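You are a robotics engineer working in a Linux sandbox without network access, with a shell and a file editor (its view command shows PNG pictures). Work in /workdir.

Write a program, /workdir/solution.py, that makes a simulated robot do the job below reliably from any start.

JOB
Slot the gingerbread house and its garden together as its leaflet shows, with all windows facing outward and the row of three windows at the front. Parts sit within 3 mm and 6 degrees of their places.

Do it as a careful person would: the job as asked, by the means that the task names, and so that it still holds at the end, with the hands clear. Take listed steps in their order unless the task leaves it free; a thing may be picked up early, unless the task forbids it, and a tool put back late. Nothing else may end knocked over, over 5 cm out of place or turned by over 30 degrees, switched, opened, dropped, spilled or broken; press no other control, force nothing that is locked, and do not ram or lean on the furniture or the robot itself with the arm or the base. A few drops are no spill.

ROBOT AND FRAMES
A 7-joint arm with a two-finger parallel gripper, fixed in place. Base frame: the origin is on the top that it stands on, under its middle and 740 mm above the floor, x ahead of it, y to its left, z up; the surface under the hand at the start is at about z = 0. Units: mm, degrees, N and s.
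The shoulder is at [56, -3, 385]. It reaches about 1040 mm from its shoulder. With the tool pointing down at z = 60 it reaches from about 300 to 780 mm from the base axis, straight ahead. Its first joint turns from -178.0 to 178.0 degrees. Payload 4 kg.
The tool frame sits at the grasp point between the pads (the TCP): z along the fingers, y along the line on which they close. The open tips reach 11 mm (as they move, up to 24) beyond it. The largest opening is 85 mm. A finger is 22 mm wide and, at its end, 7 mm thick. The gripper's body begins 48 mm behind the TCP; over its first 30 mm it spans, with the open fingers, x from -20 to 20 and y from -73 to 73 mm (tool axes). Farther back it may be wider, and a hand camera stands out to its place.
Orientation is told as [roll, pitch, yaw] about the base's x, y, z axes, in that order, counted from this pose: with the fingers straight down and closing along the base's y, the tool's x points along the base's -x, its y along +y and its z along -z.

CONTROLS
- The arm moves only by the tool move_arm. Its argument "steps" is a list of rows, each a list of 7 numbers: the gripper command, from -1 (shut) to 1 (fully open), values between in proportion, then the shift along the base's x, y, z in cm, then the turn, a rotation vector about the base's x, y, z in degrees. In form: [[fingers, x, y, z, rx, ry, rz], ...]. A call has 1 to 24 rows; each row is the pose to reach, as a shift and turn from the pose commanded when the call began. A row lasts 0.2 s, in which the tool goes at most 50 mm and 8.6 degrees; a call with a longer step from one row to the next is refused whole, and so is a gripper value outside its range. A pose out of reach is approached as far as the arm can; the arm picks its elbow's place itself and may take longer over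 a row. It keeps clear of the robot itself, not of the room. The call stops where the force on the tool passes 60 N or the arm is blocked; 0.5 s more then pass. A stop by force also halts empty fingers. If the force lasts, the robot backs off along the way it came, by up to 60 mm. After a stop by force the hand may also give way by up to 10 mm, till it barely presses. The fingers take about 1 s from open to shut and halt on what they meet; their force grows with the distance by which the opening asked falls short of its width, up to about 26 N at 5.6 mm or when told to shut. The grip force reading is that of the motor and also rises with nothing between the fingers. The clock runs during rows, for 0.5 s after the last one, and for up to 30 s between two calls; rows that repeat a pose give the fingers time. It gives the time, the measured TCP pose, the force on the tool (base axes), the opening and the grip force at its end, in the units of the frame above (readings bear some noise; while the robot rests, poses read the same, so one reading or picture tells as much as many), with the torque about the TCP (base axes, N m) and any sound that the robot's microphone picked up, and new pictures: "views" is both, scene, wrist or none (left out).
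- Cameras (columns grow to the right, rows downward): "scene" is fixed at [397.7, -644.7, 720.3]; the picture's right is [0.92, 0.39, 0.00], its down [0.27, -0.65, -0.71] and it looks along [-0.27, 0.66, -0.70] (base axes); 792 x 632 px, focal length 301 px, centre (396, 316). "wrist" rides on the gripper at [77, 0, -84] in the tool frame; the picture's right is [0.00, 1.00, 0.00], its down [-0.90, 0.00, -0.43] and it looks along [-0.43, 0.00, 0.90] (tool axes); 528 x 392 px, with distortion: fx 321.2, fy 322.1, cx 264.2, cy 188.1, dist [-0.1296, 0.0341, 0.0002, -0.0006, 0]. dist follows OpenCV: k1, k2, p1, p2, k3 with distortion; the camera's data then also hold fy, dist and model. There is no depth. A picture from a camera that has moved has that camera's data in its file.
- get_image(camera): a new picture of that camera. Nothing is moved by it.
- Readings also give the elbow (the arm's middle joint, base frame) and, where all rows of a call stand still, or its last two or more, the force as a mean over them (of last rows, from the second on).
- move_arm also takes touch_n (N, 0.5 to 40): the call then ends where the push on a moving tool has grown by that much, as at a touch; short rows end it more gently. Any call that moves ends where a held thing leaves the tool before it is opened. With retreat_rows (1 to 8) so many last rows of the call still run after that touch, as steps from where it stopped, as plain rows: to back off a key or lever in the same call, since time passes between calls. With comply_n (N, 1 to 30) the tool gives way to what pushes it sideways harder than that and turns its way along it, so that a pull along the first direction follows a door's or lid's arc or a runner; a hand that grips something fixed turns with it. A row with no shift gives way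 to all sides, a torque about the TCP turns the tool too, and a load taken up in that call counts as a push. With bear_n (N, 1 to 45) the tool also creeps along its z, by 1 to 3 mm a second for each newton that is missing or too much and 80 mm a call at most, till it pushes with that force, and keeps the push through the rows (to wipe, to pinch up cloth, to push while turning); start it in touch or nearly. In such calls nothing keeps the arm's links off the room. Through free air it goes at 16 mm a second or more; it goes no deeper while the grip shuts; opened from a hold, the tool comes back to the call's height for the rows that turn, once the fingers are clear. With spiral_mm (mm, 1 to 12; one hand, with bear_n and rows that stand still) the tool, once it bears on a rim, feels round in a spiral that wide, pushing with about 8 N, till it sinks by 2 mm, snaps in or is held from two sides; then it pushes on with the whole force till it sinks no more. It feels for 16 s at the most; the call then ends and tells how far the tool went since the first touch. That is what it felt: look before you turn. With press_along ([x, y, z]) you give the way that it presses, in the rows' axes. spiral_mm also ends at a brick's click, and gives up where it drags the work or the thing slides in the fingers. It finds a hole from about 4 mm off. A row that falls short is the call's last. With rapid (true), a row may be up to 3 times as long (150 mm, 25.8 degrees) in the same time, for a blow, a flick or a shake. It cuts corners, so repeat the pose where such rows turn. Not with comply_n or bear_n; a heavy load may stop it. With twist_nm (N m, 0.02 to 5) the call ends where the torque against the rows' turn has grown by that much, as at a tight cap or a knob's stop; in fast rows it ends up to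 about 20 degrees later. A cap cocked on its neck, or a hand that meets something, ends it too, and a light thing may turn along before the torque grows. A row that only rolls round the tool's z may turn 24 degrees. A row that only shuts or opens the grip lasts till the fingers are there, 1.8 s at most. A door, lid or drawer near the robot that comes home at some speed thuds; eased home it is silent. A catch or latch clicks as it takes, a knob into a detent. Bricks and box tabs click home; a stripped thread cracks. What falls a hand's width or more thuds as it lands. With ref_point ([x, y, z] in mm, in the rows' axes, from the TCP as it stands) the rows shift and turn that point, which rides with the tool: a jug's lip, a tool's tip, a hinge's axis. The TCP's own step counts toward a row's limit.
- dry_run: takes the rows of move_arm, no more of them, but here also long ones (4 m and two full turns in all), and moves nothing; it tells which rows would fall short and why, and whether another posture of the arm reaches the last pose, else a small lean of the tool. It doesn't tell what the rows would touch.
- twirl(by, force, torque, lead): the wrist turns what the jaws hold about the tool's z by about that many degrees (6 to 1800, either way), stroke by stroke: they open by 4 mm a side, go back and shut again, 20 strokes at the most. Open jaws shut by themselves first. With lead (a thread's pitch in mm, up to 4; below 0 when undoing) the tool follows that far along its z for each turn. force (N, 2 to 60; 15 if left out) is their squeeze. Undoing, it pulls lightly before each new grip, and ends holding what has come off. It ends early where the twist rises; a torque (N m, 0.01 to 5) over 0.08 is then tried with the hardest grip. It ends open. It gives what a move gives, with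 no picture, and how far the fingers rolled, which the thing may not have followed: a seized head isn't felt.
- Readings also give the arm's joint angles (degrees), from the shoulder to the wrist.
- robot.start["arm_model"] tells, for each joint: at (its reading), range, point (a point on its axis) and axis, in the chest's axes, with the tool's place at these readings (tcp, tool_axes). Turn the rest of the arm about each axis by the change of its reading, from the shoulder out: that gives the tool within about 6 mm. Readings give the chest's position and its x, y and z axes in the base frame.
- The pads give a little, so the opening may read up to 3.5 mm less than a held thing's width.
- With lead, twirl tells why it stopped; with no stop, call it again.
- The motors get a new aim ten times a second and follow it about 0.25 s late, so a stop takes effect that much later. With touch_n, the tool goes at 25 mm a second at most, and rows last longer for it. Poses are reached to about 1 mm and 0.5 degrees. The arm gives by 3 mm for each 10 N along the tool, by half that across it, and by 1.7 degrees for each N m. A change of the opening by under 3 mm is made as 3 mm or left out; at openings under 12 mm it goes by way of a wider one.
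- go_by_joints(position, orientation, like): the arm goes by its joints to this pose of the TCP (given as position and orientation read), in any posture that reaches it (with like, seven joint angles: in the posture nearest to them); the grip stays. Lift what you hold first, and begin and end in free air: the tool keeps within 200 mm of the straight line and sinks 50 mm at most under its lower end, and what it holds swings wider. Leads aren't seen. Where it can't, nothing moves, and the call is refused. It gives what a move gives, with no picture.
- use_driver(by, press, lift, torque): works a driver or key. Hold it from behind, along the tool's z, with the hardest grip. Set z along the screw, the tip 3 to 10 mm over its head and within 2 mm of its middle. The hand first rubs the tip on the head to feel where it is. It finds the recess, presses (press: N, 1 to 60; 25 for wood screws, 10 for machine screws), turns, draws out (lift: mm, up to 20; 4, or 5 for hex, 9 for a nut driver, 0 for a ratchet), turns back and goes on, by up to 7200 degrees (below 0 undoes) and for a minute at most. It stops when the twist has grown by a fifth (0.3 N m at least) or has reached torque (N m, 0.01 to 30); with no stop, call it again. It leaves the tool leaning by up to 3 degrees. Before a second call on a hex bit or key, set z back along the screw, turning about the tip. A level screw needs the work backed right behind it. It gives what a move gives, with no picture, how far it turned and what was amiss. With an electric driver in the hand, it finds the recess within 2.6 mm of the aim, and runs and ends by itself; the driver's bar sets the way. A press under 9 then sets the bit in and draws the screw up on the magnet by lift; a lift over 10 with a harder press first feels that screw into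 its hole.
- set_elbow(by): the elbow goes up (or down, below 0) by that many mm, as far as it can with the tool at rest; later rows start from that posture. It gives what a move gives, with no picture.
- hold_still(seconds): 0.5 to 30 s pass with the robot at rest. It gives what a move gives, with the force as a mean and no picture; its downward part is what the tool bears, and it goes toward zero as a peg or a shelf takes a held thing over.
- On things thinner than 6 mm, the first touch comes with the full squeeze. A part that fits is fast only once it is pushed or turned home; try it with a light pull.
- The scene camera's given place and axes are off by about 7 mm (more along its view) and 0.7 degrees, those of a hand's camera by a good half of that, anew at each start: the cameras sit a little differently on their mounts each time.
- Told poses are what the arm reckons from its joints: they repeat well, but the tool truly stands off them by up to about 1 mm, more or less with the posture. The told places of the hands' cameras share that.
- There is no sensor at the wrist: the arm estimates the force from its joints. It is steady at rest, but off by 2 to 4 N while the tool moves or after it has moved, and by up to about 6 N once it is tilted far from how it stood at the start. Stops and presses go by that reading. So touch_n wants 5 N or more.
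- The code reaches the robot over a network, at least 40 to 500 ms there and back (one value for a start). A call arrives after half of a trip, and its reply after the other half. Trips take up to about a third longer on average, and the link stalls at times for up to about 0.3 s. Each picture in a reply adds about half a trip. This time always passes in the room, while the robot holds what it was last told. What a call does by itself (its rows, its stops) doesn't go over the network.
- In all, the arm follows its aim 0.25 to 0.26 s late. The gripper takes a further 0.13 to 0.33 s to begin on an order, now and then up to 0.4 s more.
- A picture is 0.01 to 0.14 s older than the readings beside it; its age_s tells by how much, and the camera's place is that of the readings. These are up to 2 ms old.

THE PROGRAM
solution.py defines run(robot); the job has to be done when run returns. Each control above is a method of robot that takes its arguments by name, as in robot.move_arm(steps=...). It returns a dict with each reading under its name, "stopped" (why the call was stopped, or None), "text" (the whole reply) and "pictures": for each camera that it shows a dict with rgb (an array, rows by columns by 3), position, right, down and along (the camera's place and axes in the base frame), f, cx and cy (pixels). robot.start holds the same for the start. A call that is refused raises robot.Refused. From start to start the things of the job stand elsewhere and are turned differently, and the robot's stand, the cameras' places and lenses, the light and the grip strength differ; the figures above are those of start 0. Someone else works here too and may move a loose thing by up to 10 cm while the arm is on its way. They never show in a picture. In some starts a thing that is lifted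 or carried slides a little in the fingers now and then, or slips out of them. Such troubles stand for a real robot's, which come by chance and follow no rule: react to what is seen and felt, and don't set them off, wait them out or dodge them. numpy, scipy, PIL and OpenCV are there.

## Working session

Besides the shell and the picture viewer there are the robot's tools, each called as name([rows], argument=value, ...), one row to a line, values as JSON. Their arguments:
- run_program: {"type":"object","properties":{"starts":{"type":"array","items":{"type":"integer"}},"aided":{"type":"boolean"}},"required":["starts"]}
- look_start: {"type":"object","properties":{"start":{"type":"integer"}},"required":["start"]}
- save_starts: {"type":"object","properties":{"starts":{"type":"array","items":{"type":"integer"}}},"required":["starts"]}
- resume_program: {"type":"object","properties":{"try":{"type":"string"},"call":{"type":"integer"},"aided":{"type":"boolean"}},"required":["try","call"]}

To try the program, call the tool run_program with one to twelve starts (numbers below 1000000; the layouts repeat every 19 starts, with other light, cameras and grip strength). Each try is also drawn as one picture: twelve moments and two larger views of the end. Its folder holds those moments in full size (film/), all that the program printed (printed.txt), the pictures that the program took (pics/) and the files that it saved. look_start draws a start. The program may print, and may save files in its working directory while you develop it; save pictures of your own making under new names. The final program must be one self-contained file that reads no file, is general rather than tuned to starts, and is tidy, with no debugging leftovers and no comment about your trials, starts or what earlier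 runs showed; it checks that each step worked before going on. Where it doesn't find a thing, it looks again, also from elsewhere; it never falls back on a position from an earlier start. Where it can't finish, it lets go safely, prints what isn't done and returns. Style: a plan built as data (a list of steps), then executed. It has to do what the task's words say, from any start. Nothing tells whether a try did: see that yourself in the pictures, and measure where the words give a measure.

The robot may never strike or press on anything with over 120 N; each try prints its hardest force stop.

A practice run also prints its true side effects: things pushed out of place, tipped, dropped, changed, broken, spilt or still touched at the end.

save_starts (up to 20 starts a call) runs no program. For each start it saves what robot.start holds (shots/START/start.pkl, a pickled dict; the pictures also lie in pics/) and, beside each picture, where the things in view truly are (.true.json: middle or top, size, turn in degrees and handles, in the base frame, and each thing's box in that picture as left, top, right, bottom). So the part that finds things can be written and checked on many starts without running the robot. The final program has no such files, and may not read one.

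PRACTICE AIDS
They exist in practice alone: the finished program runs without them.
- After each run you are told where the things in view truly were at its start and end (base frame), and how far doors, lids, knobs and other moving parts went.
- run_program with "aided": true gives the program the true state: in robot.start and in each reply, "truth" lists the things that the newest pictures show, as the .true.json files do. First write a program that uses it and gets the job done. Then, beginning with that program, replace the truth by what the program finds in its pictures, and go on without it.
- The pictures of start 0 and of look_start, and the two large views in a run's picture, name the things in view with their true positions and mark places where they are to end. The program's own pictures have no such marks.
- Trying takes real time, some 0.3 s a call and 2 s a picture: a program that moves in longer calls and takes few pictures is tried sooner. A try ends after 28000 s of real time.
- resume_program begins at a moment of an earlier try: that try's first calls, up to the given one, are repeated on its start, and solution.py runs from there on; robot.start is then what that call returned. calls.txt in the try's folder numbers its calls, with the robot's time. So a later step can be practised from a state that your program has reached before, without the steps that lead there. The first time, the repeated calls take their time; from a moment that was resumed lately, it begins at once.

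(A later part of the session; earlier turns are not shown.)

```bash
cd /workdir; cp -r src tmp/src_ctx10a; wc -l src/*; ls runs | tail -30
```

```text
  103 src/a_frames.py
  285 src/b_shapes.py
   97 src/c_search.py
  211 src/c_vision.py
  124 src/d_parts.py
  133 src/e_arm.py
  135 src/f_room.py
  246 src/g_scout.py
  329 src/h_builder.py
 1663 total
023_start32
023_start34
023_start35
023_start36
023_start37
024_start40
024_start41
024_start42
024_start43
024_start44
024_start45
024_start46
024_start47
024_start48
024_start49
024_start50
024_start51
025_start37
026_start52
026_start53
026_start54
026_start55
026_start56
026_start57
026_start58
026_start59
026_start60
026_start61
026_start62
026_start64
```

```bash
cd /workdir; cat src/a_frames* src/b_shapes* src/d_parts*
```

```text
"""Slot the gingerbread house and its garden together as the leaflet shows.

Every part has a 3-D model. The models are fitted to the hand camera's pictures to find the parts,
to see how a part sits in the fingers, and to line it up with its slot. PLAN lists the steps.
Lengths are in mm and angles in degrees; a pose is a 4 x 4 matrix.
"""
from contextlib import suppress
from dataclasses import dataclass, field
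from functools import cache, cached_property
from itertools import permutations, product

import cv2
import numpy as np
from scipy.ndimage import gaussian_filter1d
from scipy.optimize import least_squares
from scipy.spatial.transform import Rotation

# ---------------------------------------------------------------- poses

X, Y, Z = np.eye(3)


def shift(*offset):
    pose = np.eye(4)
    pose[:3, 3] = np.ravel(offset)
    return pose


def turn(vector):
    pose = np.eye(4)
    pose[:3, :3] = Rotation.from_rotvec(np.array(vector, float), degrees=True).as_matrix()
    return pose


def frame(origin, x, z):
    pose = shift(origin)
    pose[:3, :3] = np.column_stack([x, np.cross(z, x), z])
    return pose


def motion(six):
    return shift(six[:3]) @ turn(six[3:])


def six_of(pose):
    return np.r_[pose[:3, 3], Rotation.from_matrix(pose[:3, :3]).as_rotvec(degrees=True)]


def inv(pose):
    return np.linalg.inv(pose)


def apply(pose, points):
    return np.asarray(points, float) @ pose[:3, :3].T + pose[:3, 3]


def unit(vectors):
    return vectors / np.maximum(np.linalg.norm(vectors, axis=-1, keepdims=True), 1e-9)


def norm(vectors):
    return np.linalg.norm(vectors, axis=-1)


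def heading(vector):
    return np.degrees(np.arctan2(vector[1], vector[0]))


def angle(a, b):
    return np.degrees(np.arccos(np.clip(unit(a) @ unit(b), -1, 1)))


def blend(a, b, share):
    """The pose that lies this share of the way from a to b."""
    return a @ motion(six_of(inv(a) @ b) * share)


def covariance(spread):
    """The spread of a pose is given as six deviations (shift, then turn) or as a covariance."""
    return np.diag(np.square(spread)) if np.ndim(spread) == 1 else spread


def about(pivot, spread):
    """The covariance, in a thing's own axes, of a spread that is told in the axes of a pivot."""
    slopes = np.array([six_of(pivot @ motion(d / 100) @ inv(pivot)) * 100 for d in np.eye(6)])
    return slopes.T @ covariance(spread) @ slopes


TOOL_DOWN = turn(180 * Y)


def tool_pose(reply):
    pose = shift(reply['position'])
    pose[:3, :3] = Rotation.from_euler('xyz', reply['orientation'], degrees=True).as_matrix()
    return pose @ TOOL_DOWN


def told_mount(reply):
    """The hand camera's pose on the tool, as the robot tells it."""
    picture = reply['pictures']['wrist']
    return motion(six_of(inv(tool_pose(reply)) @ frame(picture['position'], picture['right'], picture['along'])))


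# ---------------------------------------------------------------- shapes

# Colours as ranges of hue (degrees), saturation and value.
COLOURS = dict(
    ginger=((18, 30), (.54, .95), (.12, 1)),
    crust=((-10, 32), (.15, .95), (0, 1)),
    chocolate=((12, 27), (.25, .66), (.06, .62)),
    icing=((-180, 180), (0, .17), (.45, 1)),
    piping=((-180, 180), (0, .45), (.3, 1)),
    pane=((33, 60), (.25, .9), (.45, 1)),
    amber=((25, 52), (.12, 1), (.3, 1)),
    red=((-10, 11), (.5, 1), (.15, 1)),
    fir=((94, 125), (.4, 1), (.1, 1)),
    lime=((66, 86), (.4, 1), (.2, 1)),
    wafer=((30, 44), (.38, .75), (.15, 1)),
    cream=((30, 62), (.1, .72), (.12, 1)),
    black=((-180, 180), (0, .4), (0, .33)),
    hollow=((-180, 180), (0, 1), (0, .45)),
    shade=((-180, 180), (0, .5), (.1, .7)),
    dull=((-180, 180), (0, .3), (.1, .7)),
    wood=((34, 54), (.17, .38), (.25, 1)),
    table=((195, 225), (.25, 1), (.1, 1)),
)
COLOUR_INDEX = {name: i for i, name in enumerate(COLOURS)}
PIPING, UNKNOWN = COLOUR_INDEX['piping'], len(COLOURS)     # piping is too thin for its edges to be found
UPRIGHT = turn(90 * X)


def oblong(x0, x1, y0, y1, radius=0):
    """An anticlockwise outline, with rounded corners if asked."""
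    corners = [(x1, y1), (x0, y1), (x0, y0), (x1, y0)]
    if not radius:
        return np.array(corners, float)
    inward = [(-1, -1), (1, -1), (1, 1), (-1, 1)]
    arcs = np.radians(np.linspace(0, 90, 5) + 90 * np.arange(4)[:, None])
    rims = np.stack([np.cos(arcs), np.sin(arcs)], -1)
    return (np.array(corners)[:, None] + radius * (np.array(inward)[:, None] + rims)).reshape(-1, 2)


def centred(width, depth, radius=0, x=0, y=0):
    return oblong(x - width / 2, x + width / 2, y - depth / 2, y + depth / 2, radius)


def circle(diameter, x=0, y=0):
    around = np.linspace(0, 2 * np.pi, 32, endpoint=False)
    return np.c_[np.cos(around), np.sin(around)] * diameter / 2 + [x, y]


def mirrored(half):
    """A whole outline from its right half, given from the bottom up."""
    return np.array(half + [(-x, y) for x, y in half[::-1] if x], float)


def at_height(outline, z):
    return np.c_[outline, np.full(len(outline), z)]


def band(low, high, colour):
    return [([np.array([low[i - 1], low[i], high[i], high[i - 1]])], colour) for i in range(len(low))]


def slab(outline, z0, z1, colour, holes=(), lining=None):
    """The faces of an outline drawn out along z. A face is its loops and its colour."""
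    loops = [outline] + [hole[::-1] for hole in holes]
    faces = [([at_height(loop, z1) for loop in loops], colour), ([at_height(loop, z0)[::-1] for loop in loops], colour)]
    for loop in loops:
        faces += band(at_height(loop, z0), at_height(loop, z1), colour if loop is outline else lining or colour)
    return faces


def loft(*levels):
    """The faces over a row of (outline, z, colour up to the next level)."""
    rings = [at_height(outline, z) for outline, z, _ in levels]
    faces = [([rings[0][::-1]], levels[0][2]), ([rings[-1]], levels[-1][2])]
    for low, high, level in zip(rings, rings[1:], levels):
        faces += band(low, high, level[2])
    return faces


def lathe(*levels):
    return loft(*[(circle(diameter), z, colour) for diameter, z, colour in levels])


def patch(outline, z, colour):
    return [([at_height(outline, z)], colour)]


def pitted(outline, z0, z1, colour, holes, floor):
    """A slab with holes that are dark inside."""
    return slab(outline, z0, z1, colour, holes, 'hollow') + [face for hole in holes for face in patch(hole, floor, 'hollow')]


def moved(pose, faces):
    return [([apply(pose, loop) for loop in loops], colour) for loops, colour in faces]


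def plate(half, colour, trim=()):
    """An upright plate, 8 thick, with its trim towards -y."""
    return moved(UPRIGHT, slab(mirrored(half), -4, 4, colour) + list(trim))


def window(x0, x1, z0, z1, face=4):
    return slab(oblong(x0, x1, z0, z1), face, face + .75, 'piping') + patch(oblong(x0, x1, z0, z1), face + .8, 'pane')


def bead(x0, x1, z0, z1):
    """A line of icing on both faces of a plate."""
    return slab(oblong(x0, x1, z0, z1), -4.6, 4.6, 'piping')


class Shape:
    """Flat coloured faces, with points strewn along their edges and over their surface."""

    def __init__(self, faces):
        self.colour = np.array([COLOUR_INDEX[colour] for _, colour in faces])
        outer = [loops[0] for loops, _ in faces]
        twice_area = np.array([np.cross(loop, np.roll(loop, -1, 0)).sum(0) for loop in outer])
        self.normal, self.area = unit(twice_area), norm(twice_area) / 2
        self.origin = np.array([loop.mean(0) for loop in outer])
        first = unit(np.array([loop[1] - loop[0] for loop in outer]))
        self.axes = np.stack([first, np.cross(self.normal, first)], 1)
        self.sides = np.zeros((len(faces), max(sum(map(len, loops)) for loops, _ in faces), 2, 2), 'f4')
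        edges = {}
        for f, (loops, _) in enumerate(faces):
            ends = np.concatenate([np.stack([loop, np.roll(loop, -1, 0)], 1) for loop in loops])
            self.sides[f, :len(ends)] = (ends - self.origin[f]) @ self.axes[f].T
            for a, b in np.round(ends, 3):
                edges.setdefault((tuple(b), tuple(a)), [None, None])[1] = f
                edges.setdefault((tuple(a), tuple(b)), [None, None])[0] = f
        self.extent = np.abs(self.sides).max((1, 2))
        corners = np.concatenate(outer)
        self.low, self.high = corners.min(0), corners.max(0)
        self.middle, self.radius = (self.low + self.high) / 2, norm(self.high - self.low) / 2
        self.round = np.ptp(norm(corners[np.argsort(-norm(corners[:, :2]))[:32], :2])) < .01 and len(faces) > 90
        self._strew_edges([(a, b, f, f if g is None else g) for (a, b), (f, g) in edges.items()
                           if f is not None and (g is None or a < b) and self.colour[f] != PIPING])
        self._strew_surface()

    def _strew_edges(self, edges):
        a, b = np.array([e[0] for e in edges]), np.array([e[1] for e in edges])
        counts = np.ceil(norm(b - a) / max(1, self.radius / 100)).astype(int)
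        self.edge = np.repeat(np.arange(len(edges)), counts)
        share = np.concatenate([(np.arange(n) + .5) / n for n in counts])
        self.step = ((b - a) / counts[:, None])[self.edge]
        self.point = a[self.edge] + share[:, None] * (b - a)[self.edge]
        self.beside = np.array([e[2:] for e in edges])[self.edge]
        self.rank = np.arange(len(share)) * .618034 % 1

    def _strew_surface(self):
        random = np.random.default_rng(0)
        chance = self.extent.prod(1)
        face = random.choice(len(chance), 3000, p=chance / chance.sum())
        flat = random.uniform(-1, 1, (len(face), 2)) * self.extent[face]
        inside = self._encloses(face, flat)
        face, flat = face[inside], flat[inside]
        points = self.origin[face] + np.einsum('nk,nkj->nj', flat, self.axes[face])
        bare = self.trace(points + 500 * self.normal[face], -self.normal[face])[1] == face
        self.spot, self.spot_face = points[bare], face[bare]
        self.cloud = np.r_[self.point[self.rank < .3], self.spot[:int(self.area.sum() / 60)]]

    def _encloses(self, face, flat):
        (x0, y0), (x1, y1) = (self.sides[face] - flat[:, None, None].astype('f4')).transpose(2, 3, 0, 1)
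        return (((y0 > 0) != (y1 > 0)) & ((x0 * y1 > x1 * y0) == (y1 > y0))).sum(1) % 2 == 1

    def trace(self, eye, rays):
        """How far each ray goes (in its own lengths) and which face it meets, or inf and -1."""
        eye = np.atleast_2d(eye)
        slope = rays @ self.normal.T
        reach = ((self.origin * self.normal).sum(1) - eye @ self.normal.T) / np.minimum(slope, -1e-9)
        u, v = [eye @ axis.T - (self.origin * axis).sum(1) + reach * (rays @ axis.T) for axis in self.axes.swapaxes(0, 1)]
        ray, face = np.nonzero((slope < 0) & (reach > 0) & (abs(u) <= self.extent[:, 0]) & (abs(v) <= self.extent[:, 1]))
        inside = self._encloses(face, np.c_[u[ray, face], v[ray, face]])
        order = np.argsort(-reach[ray, face][inside])
        ray, face = ray[inside][order], face[inside][order]
        distance, met = np.full(len(rays), np.inf), np.full(len(rays), -1)
        distance[ray], met[ray] = reach[ray, face], face
        return distance, met


BASE_TOP = 24
SLOPE = 38
RACK_FLOOR, RACK_TOP = 5, 16
GROOVES = (130, 35, -55, -130)
STRIP_HOLES = (-50, 0, 50)


def base_shape():
    holes = [centred(9, 51, x=-54, y=39), centred(9, 51, x=54, y=39), centred(39, 21, x=-21, y=-25.5),
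             centred(23, 9, x=26, y=-19.5), centred(21, 9, x=-82, y=-59), centred(31, 9, x=-20, y=-97),
             centred(31, 9, x=48, y=-97), circle(10, 100, -51), circle(23, 94, -93)]
    faces = pitted(centred(231.8, 229.8, 12), 12, BASE_TOP, 'ginger', holes, 12) + slab(centred(254, 254), 0, 11.5, 'dull')
    for k in range(4):
        faces += slab(centred(24.2, 11.2, x=26, y=-35.5 - 14 * k), BASE_TOP, BASE_TOP + .5, 'icing')
    return Shape(faces)


def rack_shape():
    faces = slab(centred(319, 309), 0, RACK_FLOOR, 'wood')
    for y, side in product(GROOVES, (-9.7, 9.7)):
        faces += slab(centred(319, 9.5, y=y + side), RACK_FLOOR, RACK_TOP, 'wood')
    return Shape(faces)


def gable_shape():
    half = [(23, 0), (25, 2), (25, 11.5), (66, 11.5), (66, 55.3), (62, 61.3), (56, 61.3), (53, 57.3), (53, 36), (44, 36),
            (44, 129.5), (36.4, 135.4), (42, 142.6), (42.1, 146.1), (34.3, 152.1), (31, 151.1), (25.4, 143.8), (6, 158.8),
            (6, 177.5), (4.5, 179)]
    return Shape(plate(half, 'ginger', [face for z in range(25, 122, 16) for face in bead(-36, 36, z - .8, z + .8)]))


def wall_shape(trim):
    return Shape(plate([(47.3, 0), (49.3, 2), (49.3, 24.6), (58.9, 24.6), (58.9, 2), (60.9, 0), (73.9, 0), (73.9, 108.7)],
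                       'ginger', trim))


def roof_shape():
    outline = oblong(-80, 80, -42, 29, 4)
    outline = np.r_[outline[:5], [(39, 29), (39, 38.3), (-39, 38.3), (-39, 29)], outline[5:]]
    faces = slab(outline, 0, 8, 'chocolate', [centred(10, 16, x=x) for x in (-54, 54)])
    faces += slab(oblong(-36, 36, 35.5, 39.4), 8, 9.6, 'icing')
    faces += moved(frame((0, 0, 0), Y, X), slab(np.array([(-21.4, 8), (17.5, 8), (-8.4, 26.8)]), -16, 16, 'ginger'))
    return Shape(faces + moved(shift(0, -21.4, 8) @ turn(55.3 * X), window(-11.6, 11.6, 3.3, 19.6, 0)))


def stack_shape():
    return Shape(slab(centred(24, 28, 2), 0, 18, 'crust') + slab(centred(27.2, 31.2, 2.3), 18, 29, 'icing', [circle(12.8)], 'shade'))


def bay_shape():
    body = centred(38, 20, 1.5)
    faces = loft((centred(35, 17, .5), 0, 'crust'), (body, 1.5, 'crust'), (body, 53.5, 'icing'), (body, 55.8, 'icing'))
    return Shape(faces + moved(UPRIGHT, window(-16.5, 16.5, 21.1, 47.3, 10)))


def door_shape():
    return Shape(plate([(10, 0), (11, 1), (11, 11.5), (14, 11.5), (14, 57.4), (10, 64.7), (3.8, 67.7)], 'red',
                       [face for z0, z1 in ((17.6, 34.4), (40.5, 57.3)) for face in
                        slab(oblong(-8.4, 8.4, z0, z1), 4, 4.6, 'piping', [oblong(-7.5, 7.5, z0 + .9, z1 - .9)])]))


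def railing_shape():
    half = [(14, 0), (15, 1), (15, 11.5), (24.9, 11.5), (24.9, 33.5), (20, 39.2), (15, 34.3), (10, 39.2), (5, 34.3), (0, 39.2)]
    return Shape(plate(half, 'chocolate', [face for x in range(-20, 21, 10) for face in bead(x - .8, x + .8, 13.4, 35.8)]))


def strip_shape():
    return Shape(pitted(centred(140, 40), 0, 17, 'wood', [circle(12, x) for x in STRIP_HOLES], RACK_FLOOR))


def leaflet_shape():
    return Shape(moved(shift(6 * Z) @ turn(60 * X), slab(oblong(-210, 210, 0, 297), -2, 0, 'icing')))


SHAPES = dict(
    base=base_shape(), rack=rack_shape(), strip=strip_shape(), leaflet=leaflet_shape(), gable=gable_shape(),
    roof=roof_shape(), stack=stack_shape(), bay=bay_shape(), door=door_shape(), railing=railing_shape(),
    front_wall=wall_shape([face for x in (-32, 0, 32) for face in window(x - 11.8, x + 11.8, 69, 98.2)]
                          + slab(oblong(-46, 46, 62.8, 64.4), 4, 5.2, 'piping')),
    back_wall=wall_shape(window(-14.8, 14.8, 68.3, 96.7) + window(-31.8, 31.8, 4.6, 55.2)),
    trunk=Shape(plate([(9, 0), (10.3, 1.3), (10.3, 24.5), (24.8, 34), (26.9, 52.1), (18.8, 69.8), (6.6, 75.7), (4.7, 72.8),
                       (4.7, 42.8)], 'fir')),
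    crown=Shape(plate([(4.7, 20.4), (4.7, 2), (6.7, 0), (17.8, 0), (25.6, 10.6), (26.8, 28.3), (18.8, 48.2), (6, 58)], 'lime')),
    pot=Shape(lathe((9, 0, 'wafer'), (12, 1.5, 'wafer'), (12, 28.7, 'cream'), (9, 30.2, 'cream'))
              + patch(circle(6.6), 30.3, 'chocolate')),
    pillar_box=Shape(lathe((19.4, 0, 'red'), (21.5, 1, 'red'), (21.5, 33.5, 'hollow'), (21.5, 37, 'red'), (21.5, 45.3, 'red'),
                           (24.9, 45.6, 'red'), (20, 48.6, 'red'), (13, 50.8, 'red'), (2, 52, 'red'))),
    lamp=Shape(lathe((7, 0, 'black'), (8.8, 1, 'black'), (8.8, 78.7, 'amber'), (16.9, 78.9, 'amber'), (21.9, 93.2, 'black'),
                     (1, 100, 'black'))),
)


def fingertip(width):
    """How far the tips reach beyond the TCP at this opening."""
    return np.sqrt(57 ** 2 - (width / 2 - 5.2) ** 2) - 32.7


def hand_boxes(width):
    """The hand as boxes in the tool frame: x0, x1, y0, y1, z0, z1. The fingers come first, from their tips up."""
    tip, y = fingertip(width), width / 2
    finger = [(-11, 11, y, y + 7.5, tip - 37.5, tip), (-8, 8, y + 7, y + 15, tip - 37.5, tip - 5),
              (-16, 16, y, y + 33, tip - 53, tip - 36), (-20, 20, min(y, 18), y + 45 - .3 * y, tip - 72, tip - 52),
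              (-20, 20, 0, 64 + .28 * y, -100, -48)]
    boxes = [box for x0, x1, y0, y1, z0, z1 in finger for box in ((x0, x1, y0, y1, z0, z1), (x0, x1, -y1, -y0, z0, z1))]
    return np.array(boxes + [(-60, -28, -22, 22, -127, -78), (38, 104, -19, 19, -124, -76), (30, 93, -52, 52, -183, -123),
                             (-50, 50, -50, 50, -360, -96)], float)
# ---------------------------------------------------------------- the parts and the plan

@dataclass(eq=False)
class Hold:
    """A way to hold a part, in the part's own axes."""
    point: tuple            # where the lowest corners of the pads come
    across: np.ndarray      # the line on which the fingers close
    width: float
    bite: float             # how far the opening asked lies under the width: little, since biscuits dent
    tilts: range = range(-40, 51, 10)
    play: float = 8         # how much wider the fingers are opened
    hover: float = 65       # how far above its grasp the tool stops to look
    force: float = 1.1      # the least grip force that keeps it from turning

    @property
    def opening(self):
        return self.width + self.play

    def grasp(self, side, tilt):
        """The tool's pose on the part. With a tilt above 0 the camera goes down."""
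        lean = frame((0, 0, 0), side * np.cross(Z, self.across), -Z) @ turn(-tilt * Y)
        return shift(self.point) @ shift(11 * abs(np.sin(np.radians(tilt))) * Z) @ lean @ shift(-fingertip(self.width) * Z)


@dataclass
class Kind:
    holds: list = field(default_factory=list)
    likeness: int = 1       # in how many turns about its upright axis it looks the same
    holder: str = None      # what it stands in, if not on the table
    squarish: bool = False  # whether it can be mistaken for itself turned by a quarter
    trims: tuple = ()       # where only the trim tells its front from its back: the kinds that share its outline


def by_faces(height, x=0, **options):
    return Hold((x, 0, height), Y, 8, .7, **options)


WALLS = ('back_wall', 'front_wall')
KINDS = dict(
    base=Kind(), rack=Kind(), strip=Kind(likeness=2), leaflet=Kind(),
    bay=Kind([Hold((0, 0, 35), Y, 20, .9), Hold((0, 0, 35), X, 38, .9)], trims=('bay',)),
    door=Kind([by_faces(46)], 1, 'rack', trims=('door',)),
    gable=Kind([by_faces(143)], 2, 'rack'),
    back_wall=Kind([by_faces(86)], 1, 'rack', trims=WALLS),
    front_wall=Kind([by_faces(86)], 1, 'rack', trims=WALLS),
    roof=Kind([Hold((0, -5, 10.5), X, 32, .9, hover=45, force=1.35)]),
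    stack=Kind([Hold((0, 0, 13), X, 27, .9), Hold((0, 0, 15), Y, 31, .9)], 2, squarish=True),
    pot=Kind([Hold((0, 0, 16), X, 12, .8)], 16),
    trunk=Kind([by_faces(49)], 2, 'rack'),
    crown=Kind([by_faces(29, 18)], 2, 'rack'),
    railing=Kind([by_faces(22, tilts=range(-10, 21, 10))], 2, 'rack'),
    pillar_box=Kind([Hold((0, 0, 31), X, 23.4, 1.3)], 16),
    lamp=Kind([Hold((0, 0, 79), X, 20.5, 3.5, range(-20, 21, 10), 10)], 16, 'strip'),
)

# Where things can stand in their holders, and how high these reach.
SLOTS = dict(rack=[shift(x, y, RACK_FLOOR) @ turn(yaw * Z) for yaw in (0, 180) for y in GROOVES for x in range(-140, 141, 4)],
             strip=[shift(x, 0, RACK_FLOOR) for x in STRIP_HOLES])


@dataclass
class Step:
    """One part to put in. Its seat is told on the base, whose front is towards -y; the rest is told from the seat."""
    name: str
    kind: str
    seat: np.ndarray
    hosts: tuple = ()       # the earlier parts that carry it; without any, the base does
    marks: tuple = (14.3, 7.5)      # heights: the gate, where it is lined up, then those where its entry is checked
    way: tuple = ((0, 0, 45),)    # the points by which it comes to the gate
    span: float = 10        # how far its tabs or slots reach along x
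    lean: float = 0         # how far it leans to the front as it goes in
    snug: float = 0         # if it sticks in its seat: the height below which it is in, to be pressed home from above

    @property
    def approach(self):
        return self.way + ((0, 0, self.marks[0]),)

    @property
    def leaning(self):
        return shift(11.5 * Z) @ turn(self.lean * X) @ shift(-11.5 * Z)


def on_base(x, y, z, yaw=0):
    return shift(x, y, z) @ turn(yaw * Z)


def wall_step(name, kind, yaw):
    return Step(name, kind, on_base(0, 39, BASE_TOP, yaw) @ shift(-48 * Y), GABLES, (52.5, 44, 27, 19),
                ((0, -8, 140), (0, -4, 66)), 54)


def roof_step(name, yaw):
    seat = on_base(0, 39, 12.5, yaw) @ shift(0, -30.65, 139.25) @ turn(SLOPE * X)
    return Step(name, 'roof', seat, GABLES, way=((0, -4, 45),), span=54)


def railing_step(name, x):
    """A railing goes in leaning a little, which keeps the hand off the eaves."""
    return Step(name, 'railing', on_base(x, -97, 12.5), way=((0, -12, 60), (0, -2, 26)), span=15, lean=2.5)


GABLES = ('left gable', 'right gable')
PLAN = [
    Step('bay window', 'bay', on_base(-21, -25.5, 12), span=19),
    Step('door', 'door', on_base(26, -19.5, 12.5)),
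    Step('left gable', 'gable', on_base(-54, 39, 12.5, 90), way=((0, 0, 75),), span=25),
    Step('right gable', 'gable', on_base(54, 39, 12.5, 90), way=((0, 0, 75),), span=25),
    wall_step('back wall', 'back_wall', 180),
    wall_step('front wall', 'front_wall', 0),
    roof_step('back roof', 180),
    roof_step('front roof', 0),
    Step('left stack', 'stack', on_base(-54, 39, 177.6), ('left gable',), (16.5, 9.5), span=6),
    Step('right stack', 'stack', on_base(54, 39, 177.6), ('right gable',), (16.5, 9.5), span=6),
    Step('left pot', 'pot', on_base(-54, 39, 195.6), ('left stack',), (13.5, 6), span=0),
    Step('right pot', 'pot', on_base(54, 39, 195.6), ('right stack',), (13.5, 6), span=0),
    Step('trunk', 'trunk', on_base(-82, -59, 12), way=((-20, -20, 70), (0, 0, 34))),
    Step('crown', 'crown', on_base(-82, -59, 35.3, 90), ('trunk',), (55, 46, 22, 14), ((-15, 0, 75),), 4),
    railing_step('left railing', -20),
    railing_step('right railing', 48),
    Step('pillar box', 'pillar_box', on_base(94, -93, 12), span=0),
    Step('lamp post', 'lamp', on_base(100, -51, 12), span=0, snug=10),
]
```

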